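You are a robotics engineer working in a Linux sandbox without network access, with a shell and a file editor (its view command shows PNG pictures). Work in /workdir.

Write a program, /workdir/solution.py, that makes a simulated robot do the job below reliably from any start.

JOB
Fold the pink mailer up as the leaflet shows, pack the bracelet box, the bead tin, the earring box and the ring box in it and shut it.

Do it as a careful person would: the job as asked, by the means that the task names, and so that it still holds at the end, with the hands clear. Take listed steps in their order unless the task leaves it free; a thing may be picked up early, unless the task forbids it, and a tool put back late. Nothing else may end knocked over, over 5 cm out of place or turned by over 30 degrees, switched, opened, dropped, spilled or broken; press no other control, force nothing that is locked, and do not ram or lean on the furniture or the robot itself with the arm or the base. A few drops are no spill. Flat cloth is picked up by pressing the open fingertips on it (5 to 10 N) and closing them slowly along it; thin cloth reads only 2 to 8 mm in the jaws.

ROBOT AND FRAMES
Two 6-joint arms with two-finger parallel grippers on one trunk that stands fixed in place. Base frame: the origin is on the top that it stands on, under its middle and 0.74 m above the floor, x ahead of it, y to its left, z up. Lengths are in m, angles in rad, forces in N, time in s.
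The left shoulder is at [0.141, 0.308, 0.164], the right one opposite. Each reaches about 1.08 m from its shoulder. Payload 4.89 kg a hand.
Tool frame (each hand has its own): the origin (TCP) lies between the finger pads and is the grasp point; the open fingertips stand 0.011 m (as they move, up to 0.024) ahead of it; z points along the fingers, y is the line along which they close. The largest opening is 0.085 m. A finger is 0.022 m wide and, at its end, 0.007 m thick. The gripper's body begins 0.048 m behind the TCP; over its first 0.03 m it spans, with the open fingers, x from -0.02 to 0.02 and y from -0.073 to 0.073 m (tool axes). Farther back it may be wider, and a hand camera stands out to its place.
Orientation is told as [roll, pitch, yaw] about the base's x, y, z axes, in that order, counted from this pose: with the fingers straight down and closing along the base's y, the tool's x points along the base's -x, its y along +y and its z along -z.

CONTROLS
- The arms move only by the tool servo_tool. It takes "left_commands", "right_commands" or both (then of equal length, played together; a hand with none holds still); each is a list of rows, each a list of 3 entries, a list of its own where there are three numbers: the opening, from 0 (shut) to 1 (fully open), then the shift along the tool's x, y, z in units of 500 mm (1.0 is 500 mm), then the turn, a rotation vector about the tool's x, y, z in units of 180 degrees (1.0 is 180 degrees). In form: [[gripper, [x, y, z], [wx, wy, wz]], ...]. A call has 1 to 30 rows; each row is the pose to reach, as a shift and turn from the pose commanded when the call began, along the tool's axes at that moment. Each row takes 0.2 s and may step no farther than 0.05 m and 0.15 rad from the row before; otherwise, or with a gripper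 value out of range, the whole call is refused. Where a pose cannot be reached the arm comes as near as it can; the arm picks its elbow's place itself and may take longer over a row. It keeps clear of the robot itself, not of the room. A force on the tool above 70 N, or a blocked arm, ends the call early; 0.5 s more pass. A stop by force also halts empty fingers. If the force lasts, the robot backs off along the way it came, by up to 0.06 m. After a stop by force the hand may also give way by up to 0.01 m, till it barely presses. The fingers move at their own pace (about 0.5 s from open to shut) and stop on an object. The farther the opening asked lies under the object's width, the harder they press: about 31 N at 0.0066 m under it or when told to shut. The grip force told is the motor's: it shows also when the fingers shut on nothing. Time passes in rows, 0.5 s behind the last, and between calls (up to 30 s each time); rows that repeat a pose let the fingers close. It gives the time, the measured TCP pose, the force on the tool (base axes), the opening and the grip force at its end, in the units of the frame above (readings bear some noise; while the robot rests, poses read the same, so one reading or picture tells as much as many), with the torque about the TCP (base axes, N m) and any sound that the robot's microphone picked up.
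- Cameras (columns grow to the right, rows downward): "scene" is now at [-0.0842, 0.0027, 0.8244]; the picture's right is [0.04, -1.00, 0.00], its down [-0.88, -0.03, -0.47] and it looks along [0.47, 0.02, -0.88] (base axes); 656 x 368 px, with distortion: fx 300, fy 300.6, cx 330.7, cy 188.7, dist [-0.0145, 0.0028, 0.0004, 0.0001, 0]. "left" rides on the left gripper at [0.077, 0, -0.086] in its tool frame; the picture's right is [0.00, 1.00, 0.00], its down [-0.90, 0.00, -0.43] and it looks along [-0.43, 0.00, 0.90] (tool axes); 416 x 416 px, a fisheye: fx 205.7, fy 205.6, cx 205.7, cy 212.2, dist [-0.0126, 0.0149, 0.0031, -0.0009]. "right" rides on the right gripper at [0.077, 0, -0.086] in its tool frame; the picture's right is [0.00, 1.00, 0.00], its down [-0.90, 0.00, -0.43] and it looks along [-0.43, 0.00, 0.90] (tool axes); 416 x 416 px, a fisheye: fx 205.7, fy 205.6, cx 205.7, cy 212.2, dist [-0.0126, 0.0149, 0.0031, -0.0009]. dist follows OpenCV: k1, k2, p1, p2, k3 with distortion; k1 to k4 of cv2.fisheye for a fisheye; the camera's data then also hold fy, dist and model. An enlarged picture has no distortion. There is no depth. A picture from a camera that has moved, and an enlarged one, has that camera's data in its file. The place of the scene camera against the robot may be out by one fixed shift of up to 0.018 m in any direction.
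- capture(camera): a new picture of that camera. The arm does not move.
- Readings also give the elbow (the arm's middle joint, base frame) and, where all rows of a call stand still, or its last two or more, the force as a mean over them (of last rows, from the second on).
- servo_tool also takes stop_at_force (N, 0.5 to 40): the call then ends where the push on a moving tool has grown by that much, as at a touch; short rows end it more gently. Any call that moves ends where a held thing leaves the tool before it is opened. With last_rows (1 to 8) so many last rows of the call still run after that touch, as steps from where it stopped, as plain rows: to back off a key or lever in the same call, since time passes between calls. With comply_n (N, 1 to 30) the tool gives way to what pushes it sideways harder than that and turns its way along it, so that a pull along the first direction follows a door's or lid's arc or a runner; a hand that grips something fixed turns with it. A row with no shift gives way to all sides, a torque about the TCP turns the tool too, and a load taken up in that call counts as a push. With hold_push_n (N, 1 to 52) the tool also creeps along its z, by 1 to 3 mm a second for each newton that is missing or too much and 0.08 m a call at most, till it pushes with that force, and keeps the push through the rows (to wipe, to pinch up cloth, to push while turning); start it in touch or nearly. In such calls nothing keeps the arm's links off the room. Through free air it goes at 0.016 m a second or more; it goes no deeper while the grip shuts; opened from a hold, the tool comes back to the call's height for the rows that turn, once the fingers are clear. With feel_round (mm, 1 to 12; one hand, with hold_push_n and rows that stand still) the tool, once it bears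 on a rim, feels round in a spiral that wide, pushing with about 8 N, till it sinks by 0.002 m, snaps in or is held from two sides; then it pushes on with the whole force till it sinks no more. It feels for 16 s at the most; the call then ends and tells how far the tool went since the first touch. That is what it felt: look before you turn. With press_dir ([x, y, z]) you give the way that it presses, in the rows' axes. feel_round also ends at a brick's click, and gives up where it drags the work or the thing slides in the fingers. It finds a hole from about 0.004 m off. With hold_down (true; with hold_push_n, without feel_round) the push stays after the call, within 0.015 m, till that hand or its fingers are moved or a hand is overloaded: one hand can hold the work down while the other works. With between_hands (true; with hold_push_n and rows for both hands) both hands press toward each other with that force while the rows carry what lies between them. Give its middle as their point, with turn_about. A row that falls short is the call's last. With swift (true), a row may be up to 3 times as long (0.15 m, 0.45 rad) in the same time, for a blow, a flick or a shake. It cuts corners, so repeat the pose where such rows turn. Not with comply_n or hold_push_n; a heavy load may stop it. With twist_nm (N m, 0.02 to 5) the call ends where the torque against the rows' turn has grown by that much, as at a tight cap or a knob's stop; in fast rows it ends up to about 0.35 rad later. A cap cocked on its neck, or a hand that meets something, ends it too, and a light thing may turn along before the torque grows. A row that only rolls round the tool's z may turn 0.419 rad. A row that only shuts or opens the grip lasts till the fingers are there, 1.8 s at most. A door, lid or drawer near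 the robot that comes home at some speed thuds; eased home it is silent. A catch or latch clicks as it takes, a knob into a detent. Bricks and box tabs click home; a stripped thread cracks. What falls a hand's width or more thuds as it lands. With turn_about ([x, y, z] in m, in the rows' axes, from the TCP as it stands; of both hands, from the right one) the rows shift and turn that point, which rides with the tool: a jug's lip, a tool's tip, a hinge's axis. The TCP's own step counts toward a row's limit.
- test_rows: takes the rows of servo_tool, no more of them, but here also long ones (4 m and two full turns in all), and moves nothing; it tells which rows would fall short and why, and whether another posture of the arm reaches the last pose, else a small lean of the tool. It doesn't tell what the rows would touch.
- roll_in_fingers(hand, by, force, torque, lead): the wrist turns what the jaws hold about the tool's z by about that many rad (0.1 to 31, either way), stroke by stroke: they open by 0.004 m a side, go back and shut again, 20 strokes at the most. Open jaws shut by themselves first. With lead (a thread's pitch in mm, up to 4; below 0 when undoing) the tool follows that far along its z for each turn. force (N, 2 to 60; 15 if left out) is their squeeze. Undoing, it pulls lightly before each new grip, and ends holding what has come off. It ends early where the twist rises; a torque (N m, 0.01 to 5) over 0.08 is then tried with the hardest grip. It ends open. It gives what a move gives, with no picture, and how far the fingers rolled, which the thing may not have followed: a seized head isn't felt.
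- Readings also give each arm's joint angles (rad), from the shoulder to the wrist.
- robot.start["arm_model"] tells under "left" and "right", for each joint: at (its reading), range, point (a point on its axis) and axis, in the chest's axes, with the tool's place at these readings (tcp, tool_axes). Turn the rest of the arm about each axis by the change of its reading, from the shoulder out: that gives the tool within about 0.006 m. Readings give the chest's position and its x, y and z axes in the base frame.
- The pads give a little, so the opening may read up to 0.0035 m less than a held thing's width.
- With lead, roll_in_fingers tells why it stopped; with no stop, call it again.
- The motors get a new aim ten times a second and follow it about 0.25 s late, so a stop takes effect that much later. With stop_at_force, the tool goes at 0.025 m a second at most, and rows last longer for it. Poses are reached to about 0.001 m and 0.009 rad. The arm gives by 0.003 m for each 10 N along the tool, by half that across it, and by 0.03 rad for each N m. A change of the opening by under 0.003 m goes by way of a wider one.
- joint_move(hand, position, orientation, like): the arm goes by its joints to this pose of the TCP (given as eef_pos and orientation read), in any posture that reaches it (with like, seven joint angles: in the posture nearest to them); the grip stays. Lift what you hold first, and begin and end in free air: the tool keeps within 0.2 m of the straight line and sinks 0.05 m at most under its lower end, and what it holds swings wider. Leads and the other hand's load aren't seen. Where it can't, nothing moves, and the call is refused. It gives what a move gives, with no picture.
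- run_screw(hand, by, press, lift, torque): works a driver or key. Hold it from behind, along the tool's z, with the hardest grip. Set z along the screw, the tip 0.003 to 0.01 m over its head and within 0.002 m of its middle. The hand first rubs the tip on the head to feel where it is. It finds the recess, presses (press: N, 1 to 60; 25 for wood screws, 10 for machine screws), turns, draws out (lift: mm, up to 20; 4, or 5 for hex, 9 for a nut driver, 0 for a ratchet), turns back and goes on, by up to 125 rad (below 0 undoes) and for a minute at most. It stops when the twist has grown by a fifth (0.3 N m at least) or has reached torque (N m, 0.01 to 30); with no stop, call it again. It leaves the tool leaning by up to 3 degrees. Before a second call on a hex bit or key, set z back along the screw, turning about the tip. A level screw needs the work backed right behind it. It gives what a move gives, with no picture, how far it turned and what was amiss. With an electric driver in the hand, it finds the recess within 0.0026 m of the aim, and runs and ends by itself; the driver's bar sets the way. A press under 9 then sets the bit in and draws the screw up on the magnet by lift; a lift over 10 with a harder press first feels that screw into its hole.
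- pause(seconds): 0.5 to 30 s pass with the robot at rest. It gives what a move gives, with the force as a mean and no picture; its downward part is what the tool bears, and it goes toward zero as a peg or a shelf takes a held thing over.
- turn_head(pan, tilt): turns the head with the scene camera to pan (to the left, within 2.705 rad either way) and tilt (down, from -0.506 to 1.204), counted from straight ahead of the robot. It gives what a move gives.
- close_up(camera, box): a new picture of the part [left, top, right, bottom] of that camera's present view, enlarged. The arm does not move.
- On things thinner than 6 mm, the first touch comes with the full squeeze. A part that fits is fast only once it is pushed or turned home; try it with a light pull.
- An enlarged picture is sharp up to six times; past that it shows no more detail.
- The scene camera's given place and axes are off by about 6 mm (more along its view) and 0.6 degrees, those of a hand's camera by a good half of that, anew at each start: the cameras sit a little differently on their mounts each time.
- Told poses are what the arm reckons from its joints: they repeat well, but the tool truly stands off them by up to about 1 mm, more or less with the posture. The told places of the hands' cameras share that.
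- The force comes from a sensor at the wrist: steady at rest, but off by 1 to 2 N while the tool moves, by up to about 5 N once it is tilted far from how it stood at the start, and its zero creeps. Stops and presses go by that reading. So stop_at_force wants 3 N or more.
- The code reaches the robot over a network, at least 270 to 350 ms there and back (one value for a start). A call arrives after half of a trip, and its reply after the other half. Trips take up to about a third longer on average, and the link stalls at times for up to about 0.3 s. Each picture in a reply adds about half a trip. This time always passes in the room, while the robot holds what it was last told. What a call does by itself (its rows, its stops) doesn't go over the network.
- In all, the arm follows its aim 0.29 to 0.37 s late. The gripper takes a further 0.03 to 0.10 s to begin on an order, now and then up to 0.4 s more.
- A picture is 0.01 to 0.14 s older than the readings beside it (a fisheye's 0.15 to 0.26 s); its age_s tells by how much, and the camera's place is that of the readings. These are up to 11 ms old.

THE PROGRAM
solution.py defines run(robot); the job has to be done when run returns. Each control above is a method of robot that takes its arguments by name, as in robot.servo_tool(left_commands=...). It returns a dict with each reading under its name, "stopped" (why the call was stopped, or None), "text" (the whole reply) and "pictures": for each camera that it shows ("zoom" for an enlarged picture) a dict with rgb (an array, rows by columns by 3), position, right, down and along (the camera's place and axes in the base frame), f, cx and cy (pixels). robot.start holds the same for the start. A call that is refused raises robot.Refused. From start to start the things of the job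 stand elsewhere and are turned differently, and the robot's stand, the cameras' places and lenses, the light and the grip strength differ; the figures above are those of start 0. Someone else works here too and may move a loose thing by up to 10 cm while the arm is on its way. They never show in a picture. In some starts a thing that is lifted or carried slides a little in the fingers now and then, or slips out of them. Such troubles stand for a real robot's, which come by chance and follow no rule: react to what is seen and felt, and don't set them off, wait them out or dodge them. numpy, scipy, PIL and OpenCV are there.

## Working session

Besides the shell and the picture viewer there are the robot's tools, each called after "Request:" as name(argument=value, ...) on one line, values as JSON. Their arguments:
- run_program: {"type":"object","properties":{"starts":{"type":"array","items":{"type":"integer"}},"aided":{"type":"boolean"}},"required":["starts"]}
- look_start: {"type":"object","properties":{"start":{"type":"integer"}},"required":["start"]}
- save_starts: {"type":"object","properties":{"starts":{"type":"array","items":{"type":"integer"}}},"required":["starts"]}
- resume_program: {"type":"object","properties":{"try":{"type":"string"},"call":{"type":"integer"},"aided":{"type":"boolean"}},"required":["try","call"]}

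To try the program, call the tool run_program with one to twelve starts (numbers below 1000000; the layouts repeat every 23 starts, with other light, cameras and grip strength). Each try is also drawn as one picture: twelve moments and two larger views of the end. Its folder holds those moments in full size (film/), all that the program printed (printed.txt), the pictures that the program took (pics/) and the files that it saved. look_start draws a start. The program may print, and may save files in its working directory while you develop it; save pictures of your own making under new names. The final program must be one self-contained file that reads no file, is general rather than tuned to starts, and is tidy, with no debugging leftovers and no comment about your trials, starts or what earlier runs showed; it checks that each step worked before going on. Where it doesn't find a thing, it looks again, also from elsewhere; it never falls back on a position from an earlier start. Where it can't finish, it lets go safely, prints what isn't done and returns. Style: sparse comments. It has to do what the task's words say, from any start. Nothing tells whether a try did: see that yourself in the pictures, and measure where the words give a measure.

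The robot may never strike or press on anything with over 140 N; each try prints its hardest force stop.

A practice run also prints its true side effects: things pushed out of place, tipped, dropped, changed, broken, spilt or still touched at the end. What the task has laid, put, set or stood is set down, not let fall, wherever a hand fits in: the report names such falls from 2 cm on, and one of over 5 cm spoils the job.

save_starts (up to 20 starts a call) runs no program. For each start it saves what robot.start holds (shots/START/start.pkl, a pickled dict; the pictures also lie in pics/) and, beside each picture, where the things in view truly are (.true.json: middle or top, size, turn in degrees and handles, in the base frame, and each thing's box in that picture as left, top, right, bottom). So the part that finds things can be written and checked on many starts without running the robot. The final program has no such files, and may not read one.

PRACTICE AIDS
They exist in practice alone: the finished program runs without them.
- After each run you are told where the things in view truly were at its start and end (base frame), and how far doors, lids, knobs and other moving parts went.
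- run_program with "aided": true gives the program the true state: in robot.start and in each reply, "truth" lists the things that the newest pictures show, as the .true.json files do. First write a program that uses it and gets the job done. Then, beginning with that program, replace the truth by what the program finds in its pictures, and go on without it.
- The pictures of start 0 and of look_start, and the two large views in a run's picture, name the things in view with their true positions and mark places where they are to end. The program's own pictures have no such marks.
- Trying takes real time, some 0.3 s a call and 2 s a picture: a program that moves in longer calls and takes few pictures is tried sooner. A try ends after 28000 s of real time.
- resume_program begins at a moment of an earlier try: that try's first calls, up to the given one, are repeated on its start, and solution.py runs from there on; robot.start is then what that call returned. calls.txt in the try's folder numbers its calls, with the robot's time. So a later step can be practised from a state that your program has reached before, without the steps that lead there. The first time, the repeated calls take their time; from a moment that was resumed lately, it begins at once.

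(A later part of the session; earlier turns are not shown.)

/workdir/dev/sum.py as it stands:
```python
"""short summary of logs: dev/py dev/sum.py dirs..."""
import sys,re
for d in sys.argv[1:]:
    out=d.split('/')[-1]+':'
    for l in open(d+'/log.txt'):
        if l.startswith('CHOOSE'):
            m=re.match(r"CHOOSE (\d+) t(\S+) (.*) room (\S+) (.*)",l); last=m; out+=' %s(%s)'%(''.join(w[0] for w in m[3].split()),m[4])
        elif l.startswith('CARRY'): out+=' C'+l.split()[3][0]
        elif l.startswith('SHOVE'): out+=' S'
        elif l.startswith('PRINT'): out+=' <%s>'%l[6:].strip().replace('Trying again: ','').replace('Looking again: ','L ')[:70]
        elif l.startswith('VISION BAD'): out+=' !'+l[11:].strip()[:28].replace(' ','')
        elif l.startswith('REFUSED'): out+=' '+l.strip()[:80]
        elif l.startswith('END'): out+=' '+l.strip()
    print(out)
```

```bash
cd /workdir; wc -l src/*.py; dev/py dev/sum.py runs/042_start* 2>&1 | tail -60
```

```text
  272 src/a_geometry.py
   72 src/b_mailer.py
  170 src/c_motion.py
  366 src/d_steps.py
  232 src/e_plan.py
  325 src/f_vision.py
  219 src/g_eyes.py
  312 src/h_job.py
 1968 total
042_start29: fw(-20) S fw(-6) S fw(-2) Cr fw(-14) bw(-20) Cr bw(15) <a move was stopped in row 9 (left hand): the force on the tool passed > rbe(-20) Cr rbe(25) rfe(18) lbe(-20) Cr lbe(7) lfe(11) low(7) <the mailer has moved> low(5) <the mailer has moved> low(4) <the mailer has moved> low(4) <the mailer has moved> low(5) <the mailer has moved> <FAILED the left outer wall, right outer wall would not go> END 288 t691/2301/86
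042_start34: fw(-20) S fw(-17) fw(-17) <no room for the front wall> fw(-17) fw(-17) fw(-17) <no room for the front wall> fw(-17) fw(-17) fw(-17) <no room for the front wall> fw(-17) fw(-17) fw(-17) <no room for the front wall> fw(-17) fw(-17) fw(-17) <no room for the front wall> <FAILED the front wall would not go> END 41 t79/428/16
042_start36: fw(-20) S fw(1) bw(5) rbe(-20) Cr rbe(22) rfe(11) lbe(-20) Cr lbe(14) lfe(3) low(0) Cr low(23) row(-20) Cl row(14) liw(15) riw(10) rw(3) lw(13) t(11) bb(10) <the bracelet box slipped from the fingers> bb(9) bt(7) eb(9) rb(1) Cr rb(15) <the left hand missed the ring box> rb(25) l(7) <The mailer is folded, packed and shut.> END 470 t1042/3519/66
042_start38: fw(-20) S fw(-1) bw(-18) Cr bw(2) rbe(-20) Cr rbe(25) rfe(14) lbe(-20) Cr lbe(24) lfe(18) low(23) row(-20) Cr row(15) liw(2) Cr liw(16) riw(-20) Cr riw(13) rw(25) lw(25) t(24) bb(16) bt(25) eb(25) rb(25) l(-20) Cr l(20) <The mailer is folded, packed and shut.> END 461 t1036/3252/85
042_start43: fw(-20) S fw(6) Cr fw(6) bw(-20) Cl bw(10) lfe(13) rfe(-18) Cr rbe(19) rfe(18) lbe(-20) Cr lbe(21) low(25) row(-20) Cr row(17) liw(-20) Cr liw(12) riw(10) lw(10) rw(-20) Cr rw(14) t(24) bb(17) bt(25) eb(25) rb(25) l(25) <The mailer is folded, packed and shut.> END 475 t1072/3380/86
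042_start44: fw(-20) S fw(4) Cr fw(-8) Cr fw(-5) bw(-20) Cl bw(9) lfe(-11) Cr rbe(13) rfe(25) lfe(16) lbe(-20) Cr lbe(4) low(14) row(-20) Cr row(5) liw(-4) Cr liw(18) riw(-20) Cr riw(14) rw(25) lw(8) t(18) bb(16) bt(18) eb(18) rb(18) l(-20) Cr l(17) <The mailer is folded, packed and shut.> END 494 t1112/3615/109
042_start53: fw(-20) S fw(11) bw(-20) Cr bw(5) rbe(-20) Cl rbe(-17) Cl rbe(25) rfe(8) lbe(-20) Cl Cr lbe(14) lfe(-20) Cr Cl lfe(20) row(25) low(-20) Cl low(19) liw(-20) Cr liw(11) riw(-20) Cr riw(12) lw(9) rw(-20) Cr rw(25) t(9) bb(12) bt(25) <the right hand missed the bead tin> bt(25) eb(25) rb(25) l(-20) Cr l(15) <The mailer is folded, packed and shut.> END 523 t1097/3569/89
042_start55: !thing !thing fw(-20) S fw(5) bw(-20) Cr bw(4) rbe(-20) Cr rbe(25) rfe(12) lbe(-20) Cr lbe(14) <a move was stopped in row 4 (left hand): the arm was blocked (forearm > lbe(5) lfe(14) low(3) row(12) liw(-6) Cr liw(17) riw(-20) Cr riw(12) rw(25) lw(25) t(24) bb(22) bt(25) eb(25) rb(2) Cr rb(6) !thing <the ring box has moved> rb(3) !thing <the ring box has moved> rb(9) !thing <the ring box has moved> rb(-1) rb(-1) !thing <the ring box has moved> rb(1) rb(1) !thing <the ring box has moved> <FAILED the ring box would not go> END 464 t1093/3453/150
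042_start63: fw(-13) S fw(1) Cr fw(-4) Cr fw(12) bw(-20) Cl bw(12) rbe(-20) Cl rbe(18) rfe(8) lbe(-20) Cr lbe(11) lfe(8) low(4) row(-20) Cr row(12) liw(8) riw(4) rw(-20) Cr rw(24) lw(25) t(3) bb(6) <no free way for the right arm> bb(-1) Cr <no free way for the right arm> !locatecannotfindthemaile <Once more: cannot find the mailer> !locatecannotfindthemaile <Once more: cannot find the mailer> !locatecannotfindthemaile <FAILED cannot find the mailer> END 476 t1018/3254/117
042_start70: fw(-12) S fw(4) Cr fw(13) bw(-20) Cr bw(14) rbe(-20) Cr rbe(22) rfe(8) lbe(-20) Cr lbe(25) lfe(25) low(24) row(-20) Cr row(17) riw(10) liw(-20) Cr liw(11) rw(25) lw(25) t(24) bb(15) bt(25) eb(25) rb(25) l(25) <The mailer is folded, packed and shut.> END 461 t1049/3424/86
042_start72: fw(-20) S fw(8) bw(-20) Cr bw(15) rbe(-20) Cr rbe(17) rfe(8) lbe(-20) Cr lbe(15) lfe(11) low(15) row(-20) Cr row(16) riw(4) liw(-20) Cr liw(24) rw(25) lw(25) t(24) bb(16) bt(25) eb(25) rb(25) l(2) Cr l(17) <The mailer is folded, packed and shut.> END 441 t990/3265/82
042_start79: fw(-20) S fw(13) bw(-20) Cr bw(10) rbe(-20) Cr rbe(25) rfe(7) lbe(-20) Cr lbe(13) lfe(16) low(15) row(-20) Cr row(17) liw(16) liw(11) riw(-20) Cr riw(13) rw(25) lw(-17) Cr lw(24) t(20) bb(10) bt(15) eb(22) rb(25) l(-20) Cl l(17) <The mailer is folded, packed and shut.> END 483 t1045/3384/84
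```

```bash
cd /workdir; cat src/a_geometry.py src/b_mailer.py src/c_motion.py
```

```text
"""Folds the pink mailer, packs the four things in it and shuts it. Lengths are in mm, angles in degrees."""
import collections
import contextlib
import functools
import itertools

import cv2
import numpy as np
from scipy import ndimage, sparse
from scipy.spatial import ConvexHull, cKDTree
from scipy.spatial.transform import Rotation

HANDS = ('left', 'right')
OTHER = {'left': 'right', 'right': 'left'}
X, Y, Z = np.eye(3)
DOWN = np.diag([-1., 1., -1.])
FLIP_Y = np.array([1., -1., 1.])


class Failed(Exception):
    """A step cannot be done."""


class OutOfReach(Failed):
    """The robot keeps an arm from a pose."""


class Moved(Failed):
    """Something is no longer where it was seen."""


def sin(a):
    return np.sin(np.radians(a))


def cos(a):
    return np.cos(np.radians(a))


def atan2(y, x):
    return np.degrees(np.arctan2(y, x))


def wrap(a, period=360):
    return (a + period / 2) % period - period / 2


def about(axis, a):
    """Rotations by the angles a about the x, y or z axis."""
    i, j = (axis + 1) % 3, (axis + 2) % 3
    R = np.zeros(np.shape(a) + (3, 3))
    R[..., axis, axis] = 1
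    R[..., i, i] = R[..., j, j] = cos(a)
    R[..., j, i] = sin(a)
    R[..., i, j] = -sin(a)
    return R


def rx(a):
    return about(0, a)


def ry(a):
    return about(1, a)


def rz(a):
    return about(2, a)


def rotvec(R):
    return cv2.Rodrigues(np.ascontiguousarray(R))[0].ravel()


def tool(camera, lean=0, toward=0):
    """Fingers down, the camera toward one azimuth and the wrist leaning toward another."""
    return rz(toward) @ ry(lean) @ rz(camera - toward + 180) @ DOWN


def tip_ahead(opening):
    return np.sqrt(57.15 ** 2 - (opening / 2 - 6) ** 2) - 32.83


class Pose:
    """A hand's fingertips, axes and opening."""

    def __init__(self, tip, R, opening=0):
        self.tip, self.R, self.opening = np.asarray(tip, float), R, opening

    @property
    def tcp(self):
        return self.tip - tip_ahead(self.opening) * self.R[:, 2]

    def shifted(self, x=0, y=0, z=0):
        return Pose(self.tip + (x, y, z), self.R, self.opening)

    def at(self, z):
        return self.shifted(z=z - self.tip[2])

    def back(self, by):
        return self.shifted(*(-by * self.R[:, 2]))

    def opened(self, opening):
        return Pose(self.tip, self.R, opening)

    def mirrored(self, sx=1, sy=1):
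        s = np.array([sx, sy, 1.])
        return Pose(self.tip * s, s[:, None] * self.R * (1, sx * sy, 1), self.opening)

    def placed(self, place):
        """From the frame that lies at place (x, y, yaw) to the frame around it."""
        R = rz(place[2])
        return Pose(R @ self.tip + (place[0], place[1], 0), R @ self.R, self.opening)

    def turned(self, R, point):
        return Pose(point + R @ (self.tip - point), R @ self.R, self.opening)

    def seen_from(self, place):
        return self.shifted(-place[0], -place[1]).placed((0, 0, -place[2]))

    def toward(self, other, u):
        turn = cv2.Rodrigues(u * rotvec(self.R.T @ other.R))[0]
        return Pose(self.tip + u * (other.tip - self.tip), self.R @ turn,
                    self.opening + u * (other.opening - self.opening))


def to_base(points, place):
    return np.asarray(points, float) @ rz(place[2]).T + (place[0], place[1], 0)


def to_local(points, place):
    return (np.asarray(points, float) - (place[0], place[1], 0)) @ rz(place[2])


def line(a, b, spacing):
    a, b = np.asarray(a, float), np.asarray(b, float)
    return np.linspace(a, b, int(np.ceil(np.linalg.norm(b - a) / spacing)) + 1)


def in_steps(poses, step, turn=8):
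    """The poses after the first, with more between them."""
    out = []
    for a, b in zip(poses, poses[1:]):
        angle = np.degrees(np.linalg.norm(rotvec(a.R.T @ b.R)))
        way = max(np.linalg.norm(b.tip - a.tip), np.linalg.norm(b.tcp - a.tcp) * min(1, step / 40))
        n = int(np.ceil(max(way / step, angle / turn, abs(b.opening - a.opening) / min(30, 1.5 * step), 0.5) - 1e-6))
        out += [a.toward(b, i / n) for i in range(1, n + 1)]
    return out


# The arms. The left one mirrors the right.

ARM_BASE = np.array([60., -420., 164.])
TOOL_ZERO = np.array([[-1., 0, 0], [0, 0, 1], [0, 1, 0]])
JOINT_MIN = np.array([-170, -95, 2, -66, 15, -175])
JOINT_MAX = np.array([170, 112, 164, 273, 165, 175])


def links(hand, q):
    """Points along the arm and the axes of its links, for rows of joint angles."""
    R1 = rz(q[:, 0])
    upper, lower = (R1 @ ry(q[:, 1]))[..., 2], (R1 @ ry(q[:, 1] + q[:, 2]))[..., 2]
    R4 = R1 @ ry(q[:, 1] + q[:, 2] - q[:, 3])
    R = R4 @ rx(-q[:, 4]) @ ry(q[:, 5]) @ TOOL_ZERO
    side, cross = R1[..., 1], R4[..., 0]
    shoulder = ARM_BASE + 138 * side
    elbow = ARM_BASE + 7 * side + 425 * upper
    forearm = elbow + 392 * lower
    wrist = forearm + 127 * side + 100 * cross
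    parts = [shoulder, elbow, forearm, wrist, side, upper, lower, cross]
    if hand == 'left':
        return [p * FLIP_Y for p in parts] + [FLIP_Y[:, None] * R * FLIP_Y]
    return parts + [R]


def forward(hand, q, opening):
    parts = links(hand, q)
    return [Pose(wrist + (242 + tip_ahead(w)) * R[:, 2], R, w)
            for wrist, R, w in zip(parts[3], parts[-1], np.broadcast_to(opening, len(q)))]


def inverse(hand, tcp, R):
    """Rows of joint angles with the elbow up; nan where a pose is out of reach."""
    if hand == 'left':
        tcp, R = tcp * FLIP_Y, FLIP_Y[:, None] * R * FLIP_Y
    w = tcp - 242 * R[..., 2] - ARM_BASE
    with np.errstate(invalid='ignore'):
        out = np.sqrt(w[:, 0] ** 2 + w[:, 1] ** 2 - 134 ** 2)
        q1 = wrap(atan2(w[:, 1], w[:, 0]) - atan2(134, out))
        R = rz(-q1) @ R
        q5 = np.degrees(np.arccos(np.clip(R[:, 1, 2], -1, 1)))
        pitch = atan2(-R[:, 0, 2], -R[:, 2, 2])
        a, b = out - 100 * cos(pitch), w[:, 2] + 100 * sin(pitch)
        q3 = np.degrees(np.arccos((a * a + b * b - 425 ** 2 - 392 ** 2) / (2 * 425 * 392)))
    q2 = atan2(a, b) - atan2(392 * sin(q3), 425 + 392 * cos(q3))
    E = rx(q5) @ ry(-pitch) @ R @ TOOL_ZERO.T
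    return np.stack([q1, q2, q3, q2 + q3 - pitch, q5, atan2(E[:, 0, 2], E[:, 0, 0])], -1)


def joints(hand, poses):
    return inverse(hand, np.array([p.tcp for p in poses]), np.array([p.R for p in poses]))


# Balls that fill an arm: (place along the link, radius).
SHOULDER = [(-60, 62), (-20, 62), (20, 62)]
UPPER_ARM = [(s, 52) for s in range(70, 400, 50)]
ELBOW = [(20, 57), (80, 57), (140, 57)]
FOREARM = [(s, 41) for s in range(60, 380, 40)]
WRIST_1 = [(s, 42) for s in (-20, 15, 50, 85, 120)]
WRIST_2 = [(-122, 42), (-78, 42), (-38, 42)]
BARREL = [(s, 41) for s in (-20, 10, 45, 80, 110, 135)]
MOUNTS = [((-38, 0, -96), 22), ((80, 0, -96), 22), ((52, 0, -110), 12), ((0, 20, -65), 22), ((0, -20, -65), 22)]
FINGER = [(4, 8, 11), (5, 24, 12), (16, 46, 17)]
ARM_BALLS = SHOULDER + UPPER_ARM + ELBOW + FOREARM + WRIST_1 + WRIST_2 + BARREL
RADII = np.array([b[-1] for b in ARM_BALLS + MOUNTS] + 2 * [18] + 2 * [f[-1] for f in FINGER], float)
INBOARD = len(SHOULDER + UPPER_ARM)
OUTBOARD = len(SHOULDER + UPPER_ARM + ELBOW + FOREARM + WRIST_1)
LINKS = len(ARM_BALLS) - len(BARREL)
GRIPPER = len(ARM_BALLS) - 3
FINGERS = len(RADII) - 2 * len(FINGER)


def balls(hand, q, opening):
    shoulder, elbow, forearm, wrist, side, upper, lower, cross, R = links(hand, q)
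    w = np.broadcast_to(opening, len(q))[:, None]
    along, across = R[..., 2], R[..., 1]
    tcp = wrist + 242 * along
    out = [start + s * way for group, start, way in (
        (SHOULDER, shoulder, side), (UPPER_ARM, shoulder, upper), (ELBOW, elbow, side), (FOREARM, elbow, lower),
        (WRIST_1, forearm, side), (WRIST_2, wrist, cross), (BARREL, wrist, along)) for s, _ in group]
    out += [tcp + R @ np.array(p, float) for p, _ in MOUNTS]
    out += [tcp + s * (45 + 0.15 * w) * across - 55 * along for s in (1, -1)]
    out += [tcp + s * (w / 2 + y) * across + (tip_ahead(w) - z) * along for s in (1, -1) for y, z, _ in FINGER]
    return np.stack(out, 1)


def gaps(a, radii_a, b, radii_b):
    """For each row, the least gap between two sets of balls."""
    a, b = np.float32(a), np.float32(b)
    square = (a * a).sum(-1)[..., :, None] + (b * b).sum(-1)[..., None, :] - 2 * a @ np.swapaxes(b, -1, -2)
    return (np.sqrt(np.abs(square)) - np.float32(radii_a[:, None] + radii_b)).min((-1, -2))


class Cloud:
    """Points to keep clear of. A grid tells which of them is the nearest."""

    def __init__(self, points, cell=12):
        self.points, self.cell, self.low = points, cell, points.min(0) - 90
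        owner = np.full(np.int_((points.max(0) + 90 - self.low) / cell), -1, np.int32)
        owner[tuple(np.int_((points - self.low) / cell).T)] = np.arange(len(points))
        self.nearest = owner[tuple(ndimage.distance_transform_edt(owner < 0, return_distances=False, return_indices=True))]

    def room(self, B, radii=RADII):
        """For each row of balls, the least gap to the points."""
        cells = np.nan_to_num((B - self.low) / self.cell).astype(int)
        away = B - self.points[self.nearest.ravel()[np.ravel_multi_index(np.moveaxis(cells, -1, 0), self.nearest.shape, 'clip')]]
        return (np.sqrt(np.einsum('...i,...i', away, away)) - radii).min(-1)


def grid(*ranges):
    return np.stack(np.meshgrid(*ranges, indexing='ij'), -1).reshape(-1, len(ranges))


POST = [(line((0, 0, 10), (0, 0, 40), 15), 47), (line((-50, 0, 80), (50, 0, 80), 20), 28),
        (line((20, 0, 100), (-130, 0, 800), 25), 26), (line((-100, 0, 820), (-84, 0, 824), 20), 55)]
POST_BALLS = np.vstack([p for p, _ in POST])
POST_RADII = np.concatenate([np.full(len(p), r, float) for p, r in POST])
ROUND = (rz(np.arange(120) * 137.5) @ ry(np.degrees(np.arccos(np.linspace(-1, 1, 120)))))[..., 2]
POST_SKIN = Cloud((POST_BALLS[:, None] + POST_RADII[:, None, None] * ROUND).reshape(-1, 3), 6)
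PEDESTAL = {hand: line((60, y, 20), (60, y, 184), 45) for hand, y in zip(HANDS, (420, -420))}
PEDESTAL_RADII = np.array([75., 62, 62, 62, 62])
WORKSPACE = np.array([[-400, -820], [750, 820]])


# The mailer, in its own frame: x to its right, y toward the lid.

CARD = 1.7


def rectangle(x0, x1, y0, y1):
    return [(x0, y0), (x1, y0), (x1, y1), (x0, y1)]


def level(outline, z):
    return np.column_stack([outline, np.full(len(outline), z)])


def dense(outline, spacing=5):
    outline = np.array(outline, float)
    return np.vstack([line(a, b, spacing)[:-1] for a, b in zip(outline, np.roll(outline, -1, 0))])


def cut_blank():
    """name: (parent, outline, a point of the crease, its direction), parents first."""
    ear = [(83.5, 57.4), (131, 57.6), (135, 62), (135, 100), (110, 114), (83.5, 116.5)]
    wing = [(78, 120), (88, 122), (97, 127), (108, 136), (120, 149), (131, 167), (131, 204.5), (78, 223)]
    tuck = [(-73, 227.6), (73, 227.6), (73, 268), (68, 279), (57, 284.6), (-57, 284.6), (-68, 279), (-73, 268)]
    notch = [(10.5 * cos(a), 10.5 * sin(a) - 117.7) for a in range(0, 181, 30)]
    front = [(-83.5, -56), (83.5, -56), (83.5, -117.7)] + notch + [(-83.5, -117.7)]
    panels = {'base': (None, rectangle(-85.8, 85.8, -56, 56), (0, 0), X),
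              'front': ('base', front, (0, -56), -X),
              'back': ('base', rectangle(-83.5, 83.5, 56, 118), (0, 56), X),
              'lid': ('back', rectangle(-78, 78, 118, 227.6), (0, 118), X),
              'tuck': ('lid', tuck, (0, 227.6), X)}
    for s in (1, -1):
        for name, parent, outline, x in (
                ('front ear', 'front', [(x, -y) for x, y in ear], 83.5), ('back ear', 'back', ear, 83.5),
                ('wing', 'lid', wing, 78), ('outer', 'base', rectangle(85.8, 147.8, -56.6, 56.6), 85.8),
                ('top', ('outer', s), rectangle(147.8, 152.8, -54.5, 54.5), 147.8),
                ('inner', ('top', s), [(152.8, -54.5), (213.7, -52), (213.7, 52), (152.8, 54.5)], 152.8)):
            panels[name, s] = (parent, [(s * x, y) for x, y in outline], (s * x, 0), -s * Y)
    return panels


PANELS = cut_blank()


def panel_frames(angles):
    frames = {None: (np.eye(3), Z * 0.9)}
    for name, (parent, _, point, axis) in PANELS.items():
        R, t = frames[parent]
        turn = cv2.Rodrigues(np.radians(angles.get(name, 0)) * axis)[0]
        point = np.append(point, 0)
        frames[name] = (R @ turn, t + R @ (point - turn @ point))
    return frames


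def outlines(angles):
    frames = panel_frames(angles)
    return {name: np.array(PANELS[name][1]) @ frames[name][0][:, :2].T + frames[name][1] for name in PANELS}


def filled(outline, spacing=14):
    outline = np.array(outline, np.float32)
    inner = grid(*map(np.arange, outline.min(0), outline.max(0), (spacing, spacing)))
    return np.vstack([dense(outline, spacing)] + [p for p in inner if cv2.pointPolygonTest(outline, tuple(map(float, p)), True) > 4])


PANEL_POINTS = {name: filled(panel[1]) for name, panel in PANELS.items()}


def surface(angles):
    frames = panel_frames(angles)
    return np.vstack([points @ frames[name][0][:, :2].T + frames[name][1] for name, points in PANEL_POINTS.items()])


# Moving the arms.

def strict(room):
    """The robot refuses to come too near itself, so a lack of that room weighs more."""
    return np.minimum(room, 5 * room)


def own_room(hand, q, B):
    """For each row, the room to spare against the joints' ends, the arm itself, the post and the table."""
    outer, radii = B[:, OUTBOARD - 5:], RADII[OUTBOARD - 5:]
    room = np.min([
        10 * np.minimum(q - JOINT_MIN, JOINT_MAX - q).min(1),
        strict(gaps(outer, radii, B[:, :INBOARD], RADII[:INBOARD]) - 32),
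        strict(gaps(outer, radii, PEDESTAL[hand], PEDESTAL_RADII) - 28),
        strict(gaps(outer, radii, PEDESTAL[OTHER[hand]], PEDESTAL_RADII) - 34),
        strict(POST_SKIN.room(B) - 16),
        (np.minimum(B[..., :2] - WORKSPACE[0], WORKSPACE[1] - B[..., :2]) - RADII[:, None]).min((1, 2)),
        (B[:, :GRIPPER, 2] - RADII[:GRIPPER]).min(1) - 40], 0)
    return np.nan_to_num(room, nan=-999)


def room_between(A, B):
    """Arm against arm; two grippers may come closer than the links."""
    inner, outer = np.s_[..., :GRIPPER, :], np.s_[..., GRIPPER:, :]
    return np.minimum.reduce([strict(gaps(A[inner], RADII[:GRIPPER], B, RADII) - 35),
                              strict(gaps(A[outer], RADII[GRIPPER:], B[inner], RADII[:GRIPPER]) - 35),
                              gaps(A[outer], RADII[GRIPPER:], B[outer], RADII[GRIPPER:]) - 4])


def joint_line(a, b):
    return np.linspace(a, b, int(np.ceil(np.abs((b - a) * (2, 2, 2, 1, 1, 0.7)).max() / 4)) + 2)


class Arms:
    def __init__(self, robot):
        self.robot, self.reply = robot, robot.start
        self.aim = {hand: self.pose(hand) for hand in HANDS}
        self.load, self.random = None, np.random.default_rng(0)

    def call(self, control, **arguments):
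        reply = getattr(self.robot, control)(**arguments)
        if 'left_eef_pos' in reply:
            self.reply = reply
        return reply

    def pose(self, hand):
        R = Rotation.from_euler('xyz', self.reply[hand + '_orientation']).as_matrix() @ DOWN
        opening = np.clip(1000 * self.reply[hand + '_grip_width'], 0, 85)
        return Pose(1000 * np.array(self.reply[hand + '_eef_pos']) + tip_ahead(opening) * R[:, 2], R, opening)

    def force(self, hand):
        return np.array(self.reply[hand + '_wrist_force'])

    def balls(self, hand):
        return balls(hand, joints(hand, [self.aim[hand]]), self.aim[hand].opening)

    def measured_aim(self, hand):
        now, opening = self.pose(hand), self.aim[hand].opening
        return Pose(now.tcp + tip_ahead(opening) * now.R[:, 2], now.R, opening)

    def settle(self, hand):
        """Rows count from the commanded pose, which a push leaves unknown. In free air it is the measured one."""
        now, aim = self.measured_aim(hand), self.aim[hand]
        if np.linalg.norm(now.tip - aim.tip) > 1.5 or np.linalg.norm(rotvec(now.R.T @ aim.R)) > 0.017:
            self.aim[hand] = now

    def play(self, paths, **options):
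        """Plays rows of poses for one hand or both. Returns what the microphone and the stops told."""
        count = max(map(len, paths.values()))
        paths = {hand: path + path[-1:] * (count - len(path)) for hand, path in paths.items()}
        text, done = '', 0
        while done < count:
            rows, first = {hand: [] for hand in paths}, done
            for i in range(first, min(count, first + 30)):
                turns = {hand: rotvec(self.aim[hand].R.T @ path[i].R) for hand, path in paths.items()}
                if max(map(np.linalg.norm, turns.values())) > 2.4:
                    break
                for hand, path in paths.items():
                    shift = self.aim[hand].R.T @ (path[i].tcp - self.aim[hand].tcp) / 500
                    grip = float(np.clip(path[i].opening / 85, 0, 1))
                    rows[hand].append([grip, shift.tolist(), (turns[hand] / np.pi).tolist()])
                done = i + 1
            reply = self.call('servo_tool', **{hand + '_commands': r for hand, r in rows.items()}, **options)
            text += reply['text']
            for hand, path in paths.items():
                self.aim[hand] = path[done - 1]
            if reply['stopped'] or 'out of reach' in reply['text']:
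                meant = dict(self.aim)
                self.aim.update({hand: self.measured_aim(hand) for hand in (HANDS if reply['stopped'] else paths)})
                if 'left the tool' in reply['text']:
                    first += int(reply['stopped'].split()[3]) - 1
                    rest = {hand: paths[hand][first:] if hand in paths else [meant[hand]] for hand in HANDS}
                    return text + self.play({hand: in_steps([self.aim[hand]] + rest[hand], 48, 8.5) for hand in HANDS}, **options)
                if not reply['stopped']:
                    raise OutOfReach('a pose is out of reach')
                if 'stop_at_force' not in options:
                    raise Failed('a move was ' + reply['stopped'])
                break
        return text

    def move(self, hand, poses, step=40, turn=8, **options):
        return self.play({hand: in_steps([self.aim[hand]] + list(poses), step, turn)}, **options)

    def route(self, hand, goal, obstacles, margin):
        """Joint angles of a free way to the goal, or None."""
        def plain_room(B, q):
            """Each ball's room, and in the last column that of the whole arm against the robot."""
            return np.column_stack([obstacles.room(B[..., None, :], RADII[:, None]) - berth,
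                                    np.minimum(own_room(hand, q, B), room_between(B, other) - 6) - margin])

        def room(q):
            """What the ends lack in room is forgiven only near them."""
            B = balls(hand, q, opening)
            away = np.linalg.norm(B[:, None] - ends, axis=-1)
            away = np.concatenate([away, away.max(-1, keepdims=True)], -1)
            return (plain_room(B, q) + np.maximum(lack - 0.15 * np.maximum(away - 25, 0), 0).max(1)).min(1)

        def free(a, b):
            return room(joint_line(a, b)).min() > 0

        def length(*q):
            return sum(np.linalg.norm((b - a) * (1, 1, 1, 0.6, 0.6, 0.35)) for a, b in zip(q, q[1:]))

        start, other = self.aim[hand], self.balls(OTHER[hand])
        opening = max(start.opening, goal.opening)
        berth = np.where(np.arange(len(RADII)) < len(SHOULDER), 2, 30 if self.load and self.load[0] == hand else 16)
        a, b = joints(hand, [start, goal])
        ends = balls(hand, np.array([a, b]), opening)
        lack = 4 - plain_room(ends, np.array([a, b]))
        if lack[1, :-1].max() > 45 or lack[1, -1] > 26 + margin:
            return None
        if free(a, b):
            return [a, b]
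        above = [joints(hand, [p.at(max(z, p.tip[2])) for z in (150, 220, 300)] + [p.back(70), p.back(160)])
                 for p in (start, goal)]
        middle = np.vstack(above + [(a + b) / 2])
        middle = middle[np.isfinite(middle).all(1)]
        for spread in (0, 12, 25, 40):
            picks = middle[self.random.integers(len(middle), size=60)]
            vias = picks + spread * self.random.normal(size=picks.shape) if spread else middle
            vias = vias[room(vias) > 0]
            firsts, lasts = [v for v in vias if free(a, v)], [v for v in vias if free(v, b)]
            ways = sorted(([a, u, v, b] for u in firsts for v in lasts), key=lambda way: length(*way))
            for way in ways[:60]:
                if free(way[1], way[2]):
                    return way
        return None

    def rows_along(self, hand, way, opening):
        q = np.vstack([np.linspace(a, b, int(np.abs(b - a).max() * 2) + 2) for a, b in zip(way, way[1:])])
        poses = forward(hand, q, np.linspace(self.aim[hand].opening, opening, len(q)))
        rows = [self.aim[hand]]
        for before, pose in zip(poses, poses[1:]):
            if np.linalg.norm(pose.tcp - rows[-1].tcp) > 48 or np.linalg.norm(rotvec(rows[-1].R.T @ pose.R)) > 0.147:
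                rows.append(before)
        return rows[1:] + poses[-1:]

    def travel(self, hand, goal, obstacles):
        """False if there is no free way. Where the robot refuses one, the next keeps wider of it."""
        for margin in (0, 15, 30):
            self.settle(hand)
            way = self.route(hand, goal, obstacles, margin)
            if way is None:
                break
            with contextlib.suppress(OutOfReach):
                self.play({hand: self.rows_along(hand, way, goal.opening)})
                return True
        return False
```

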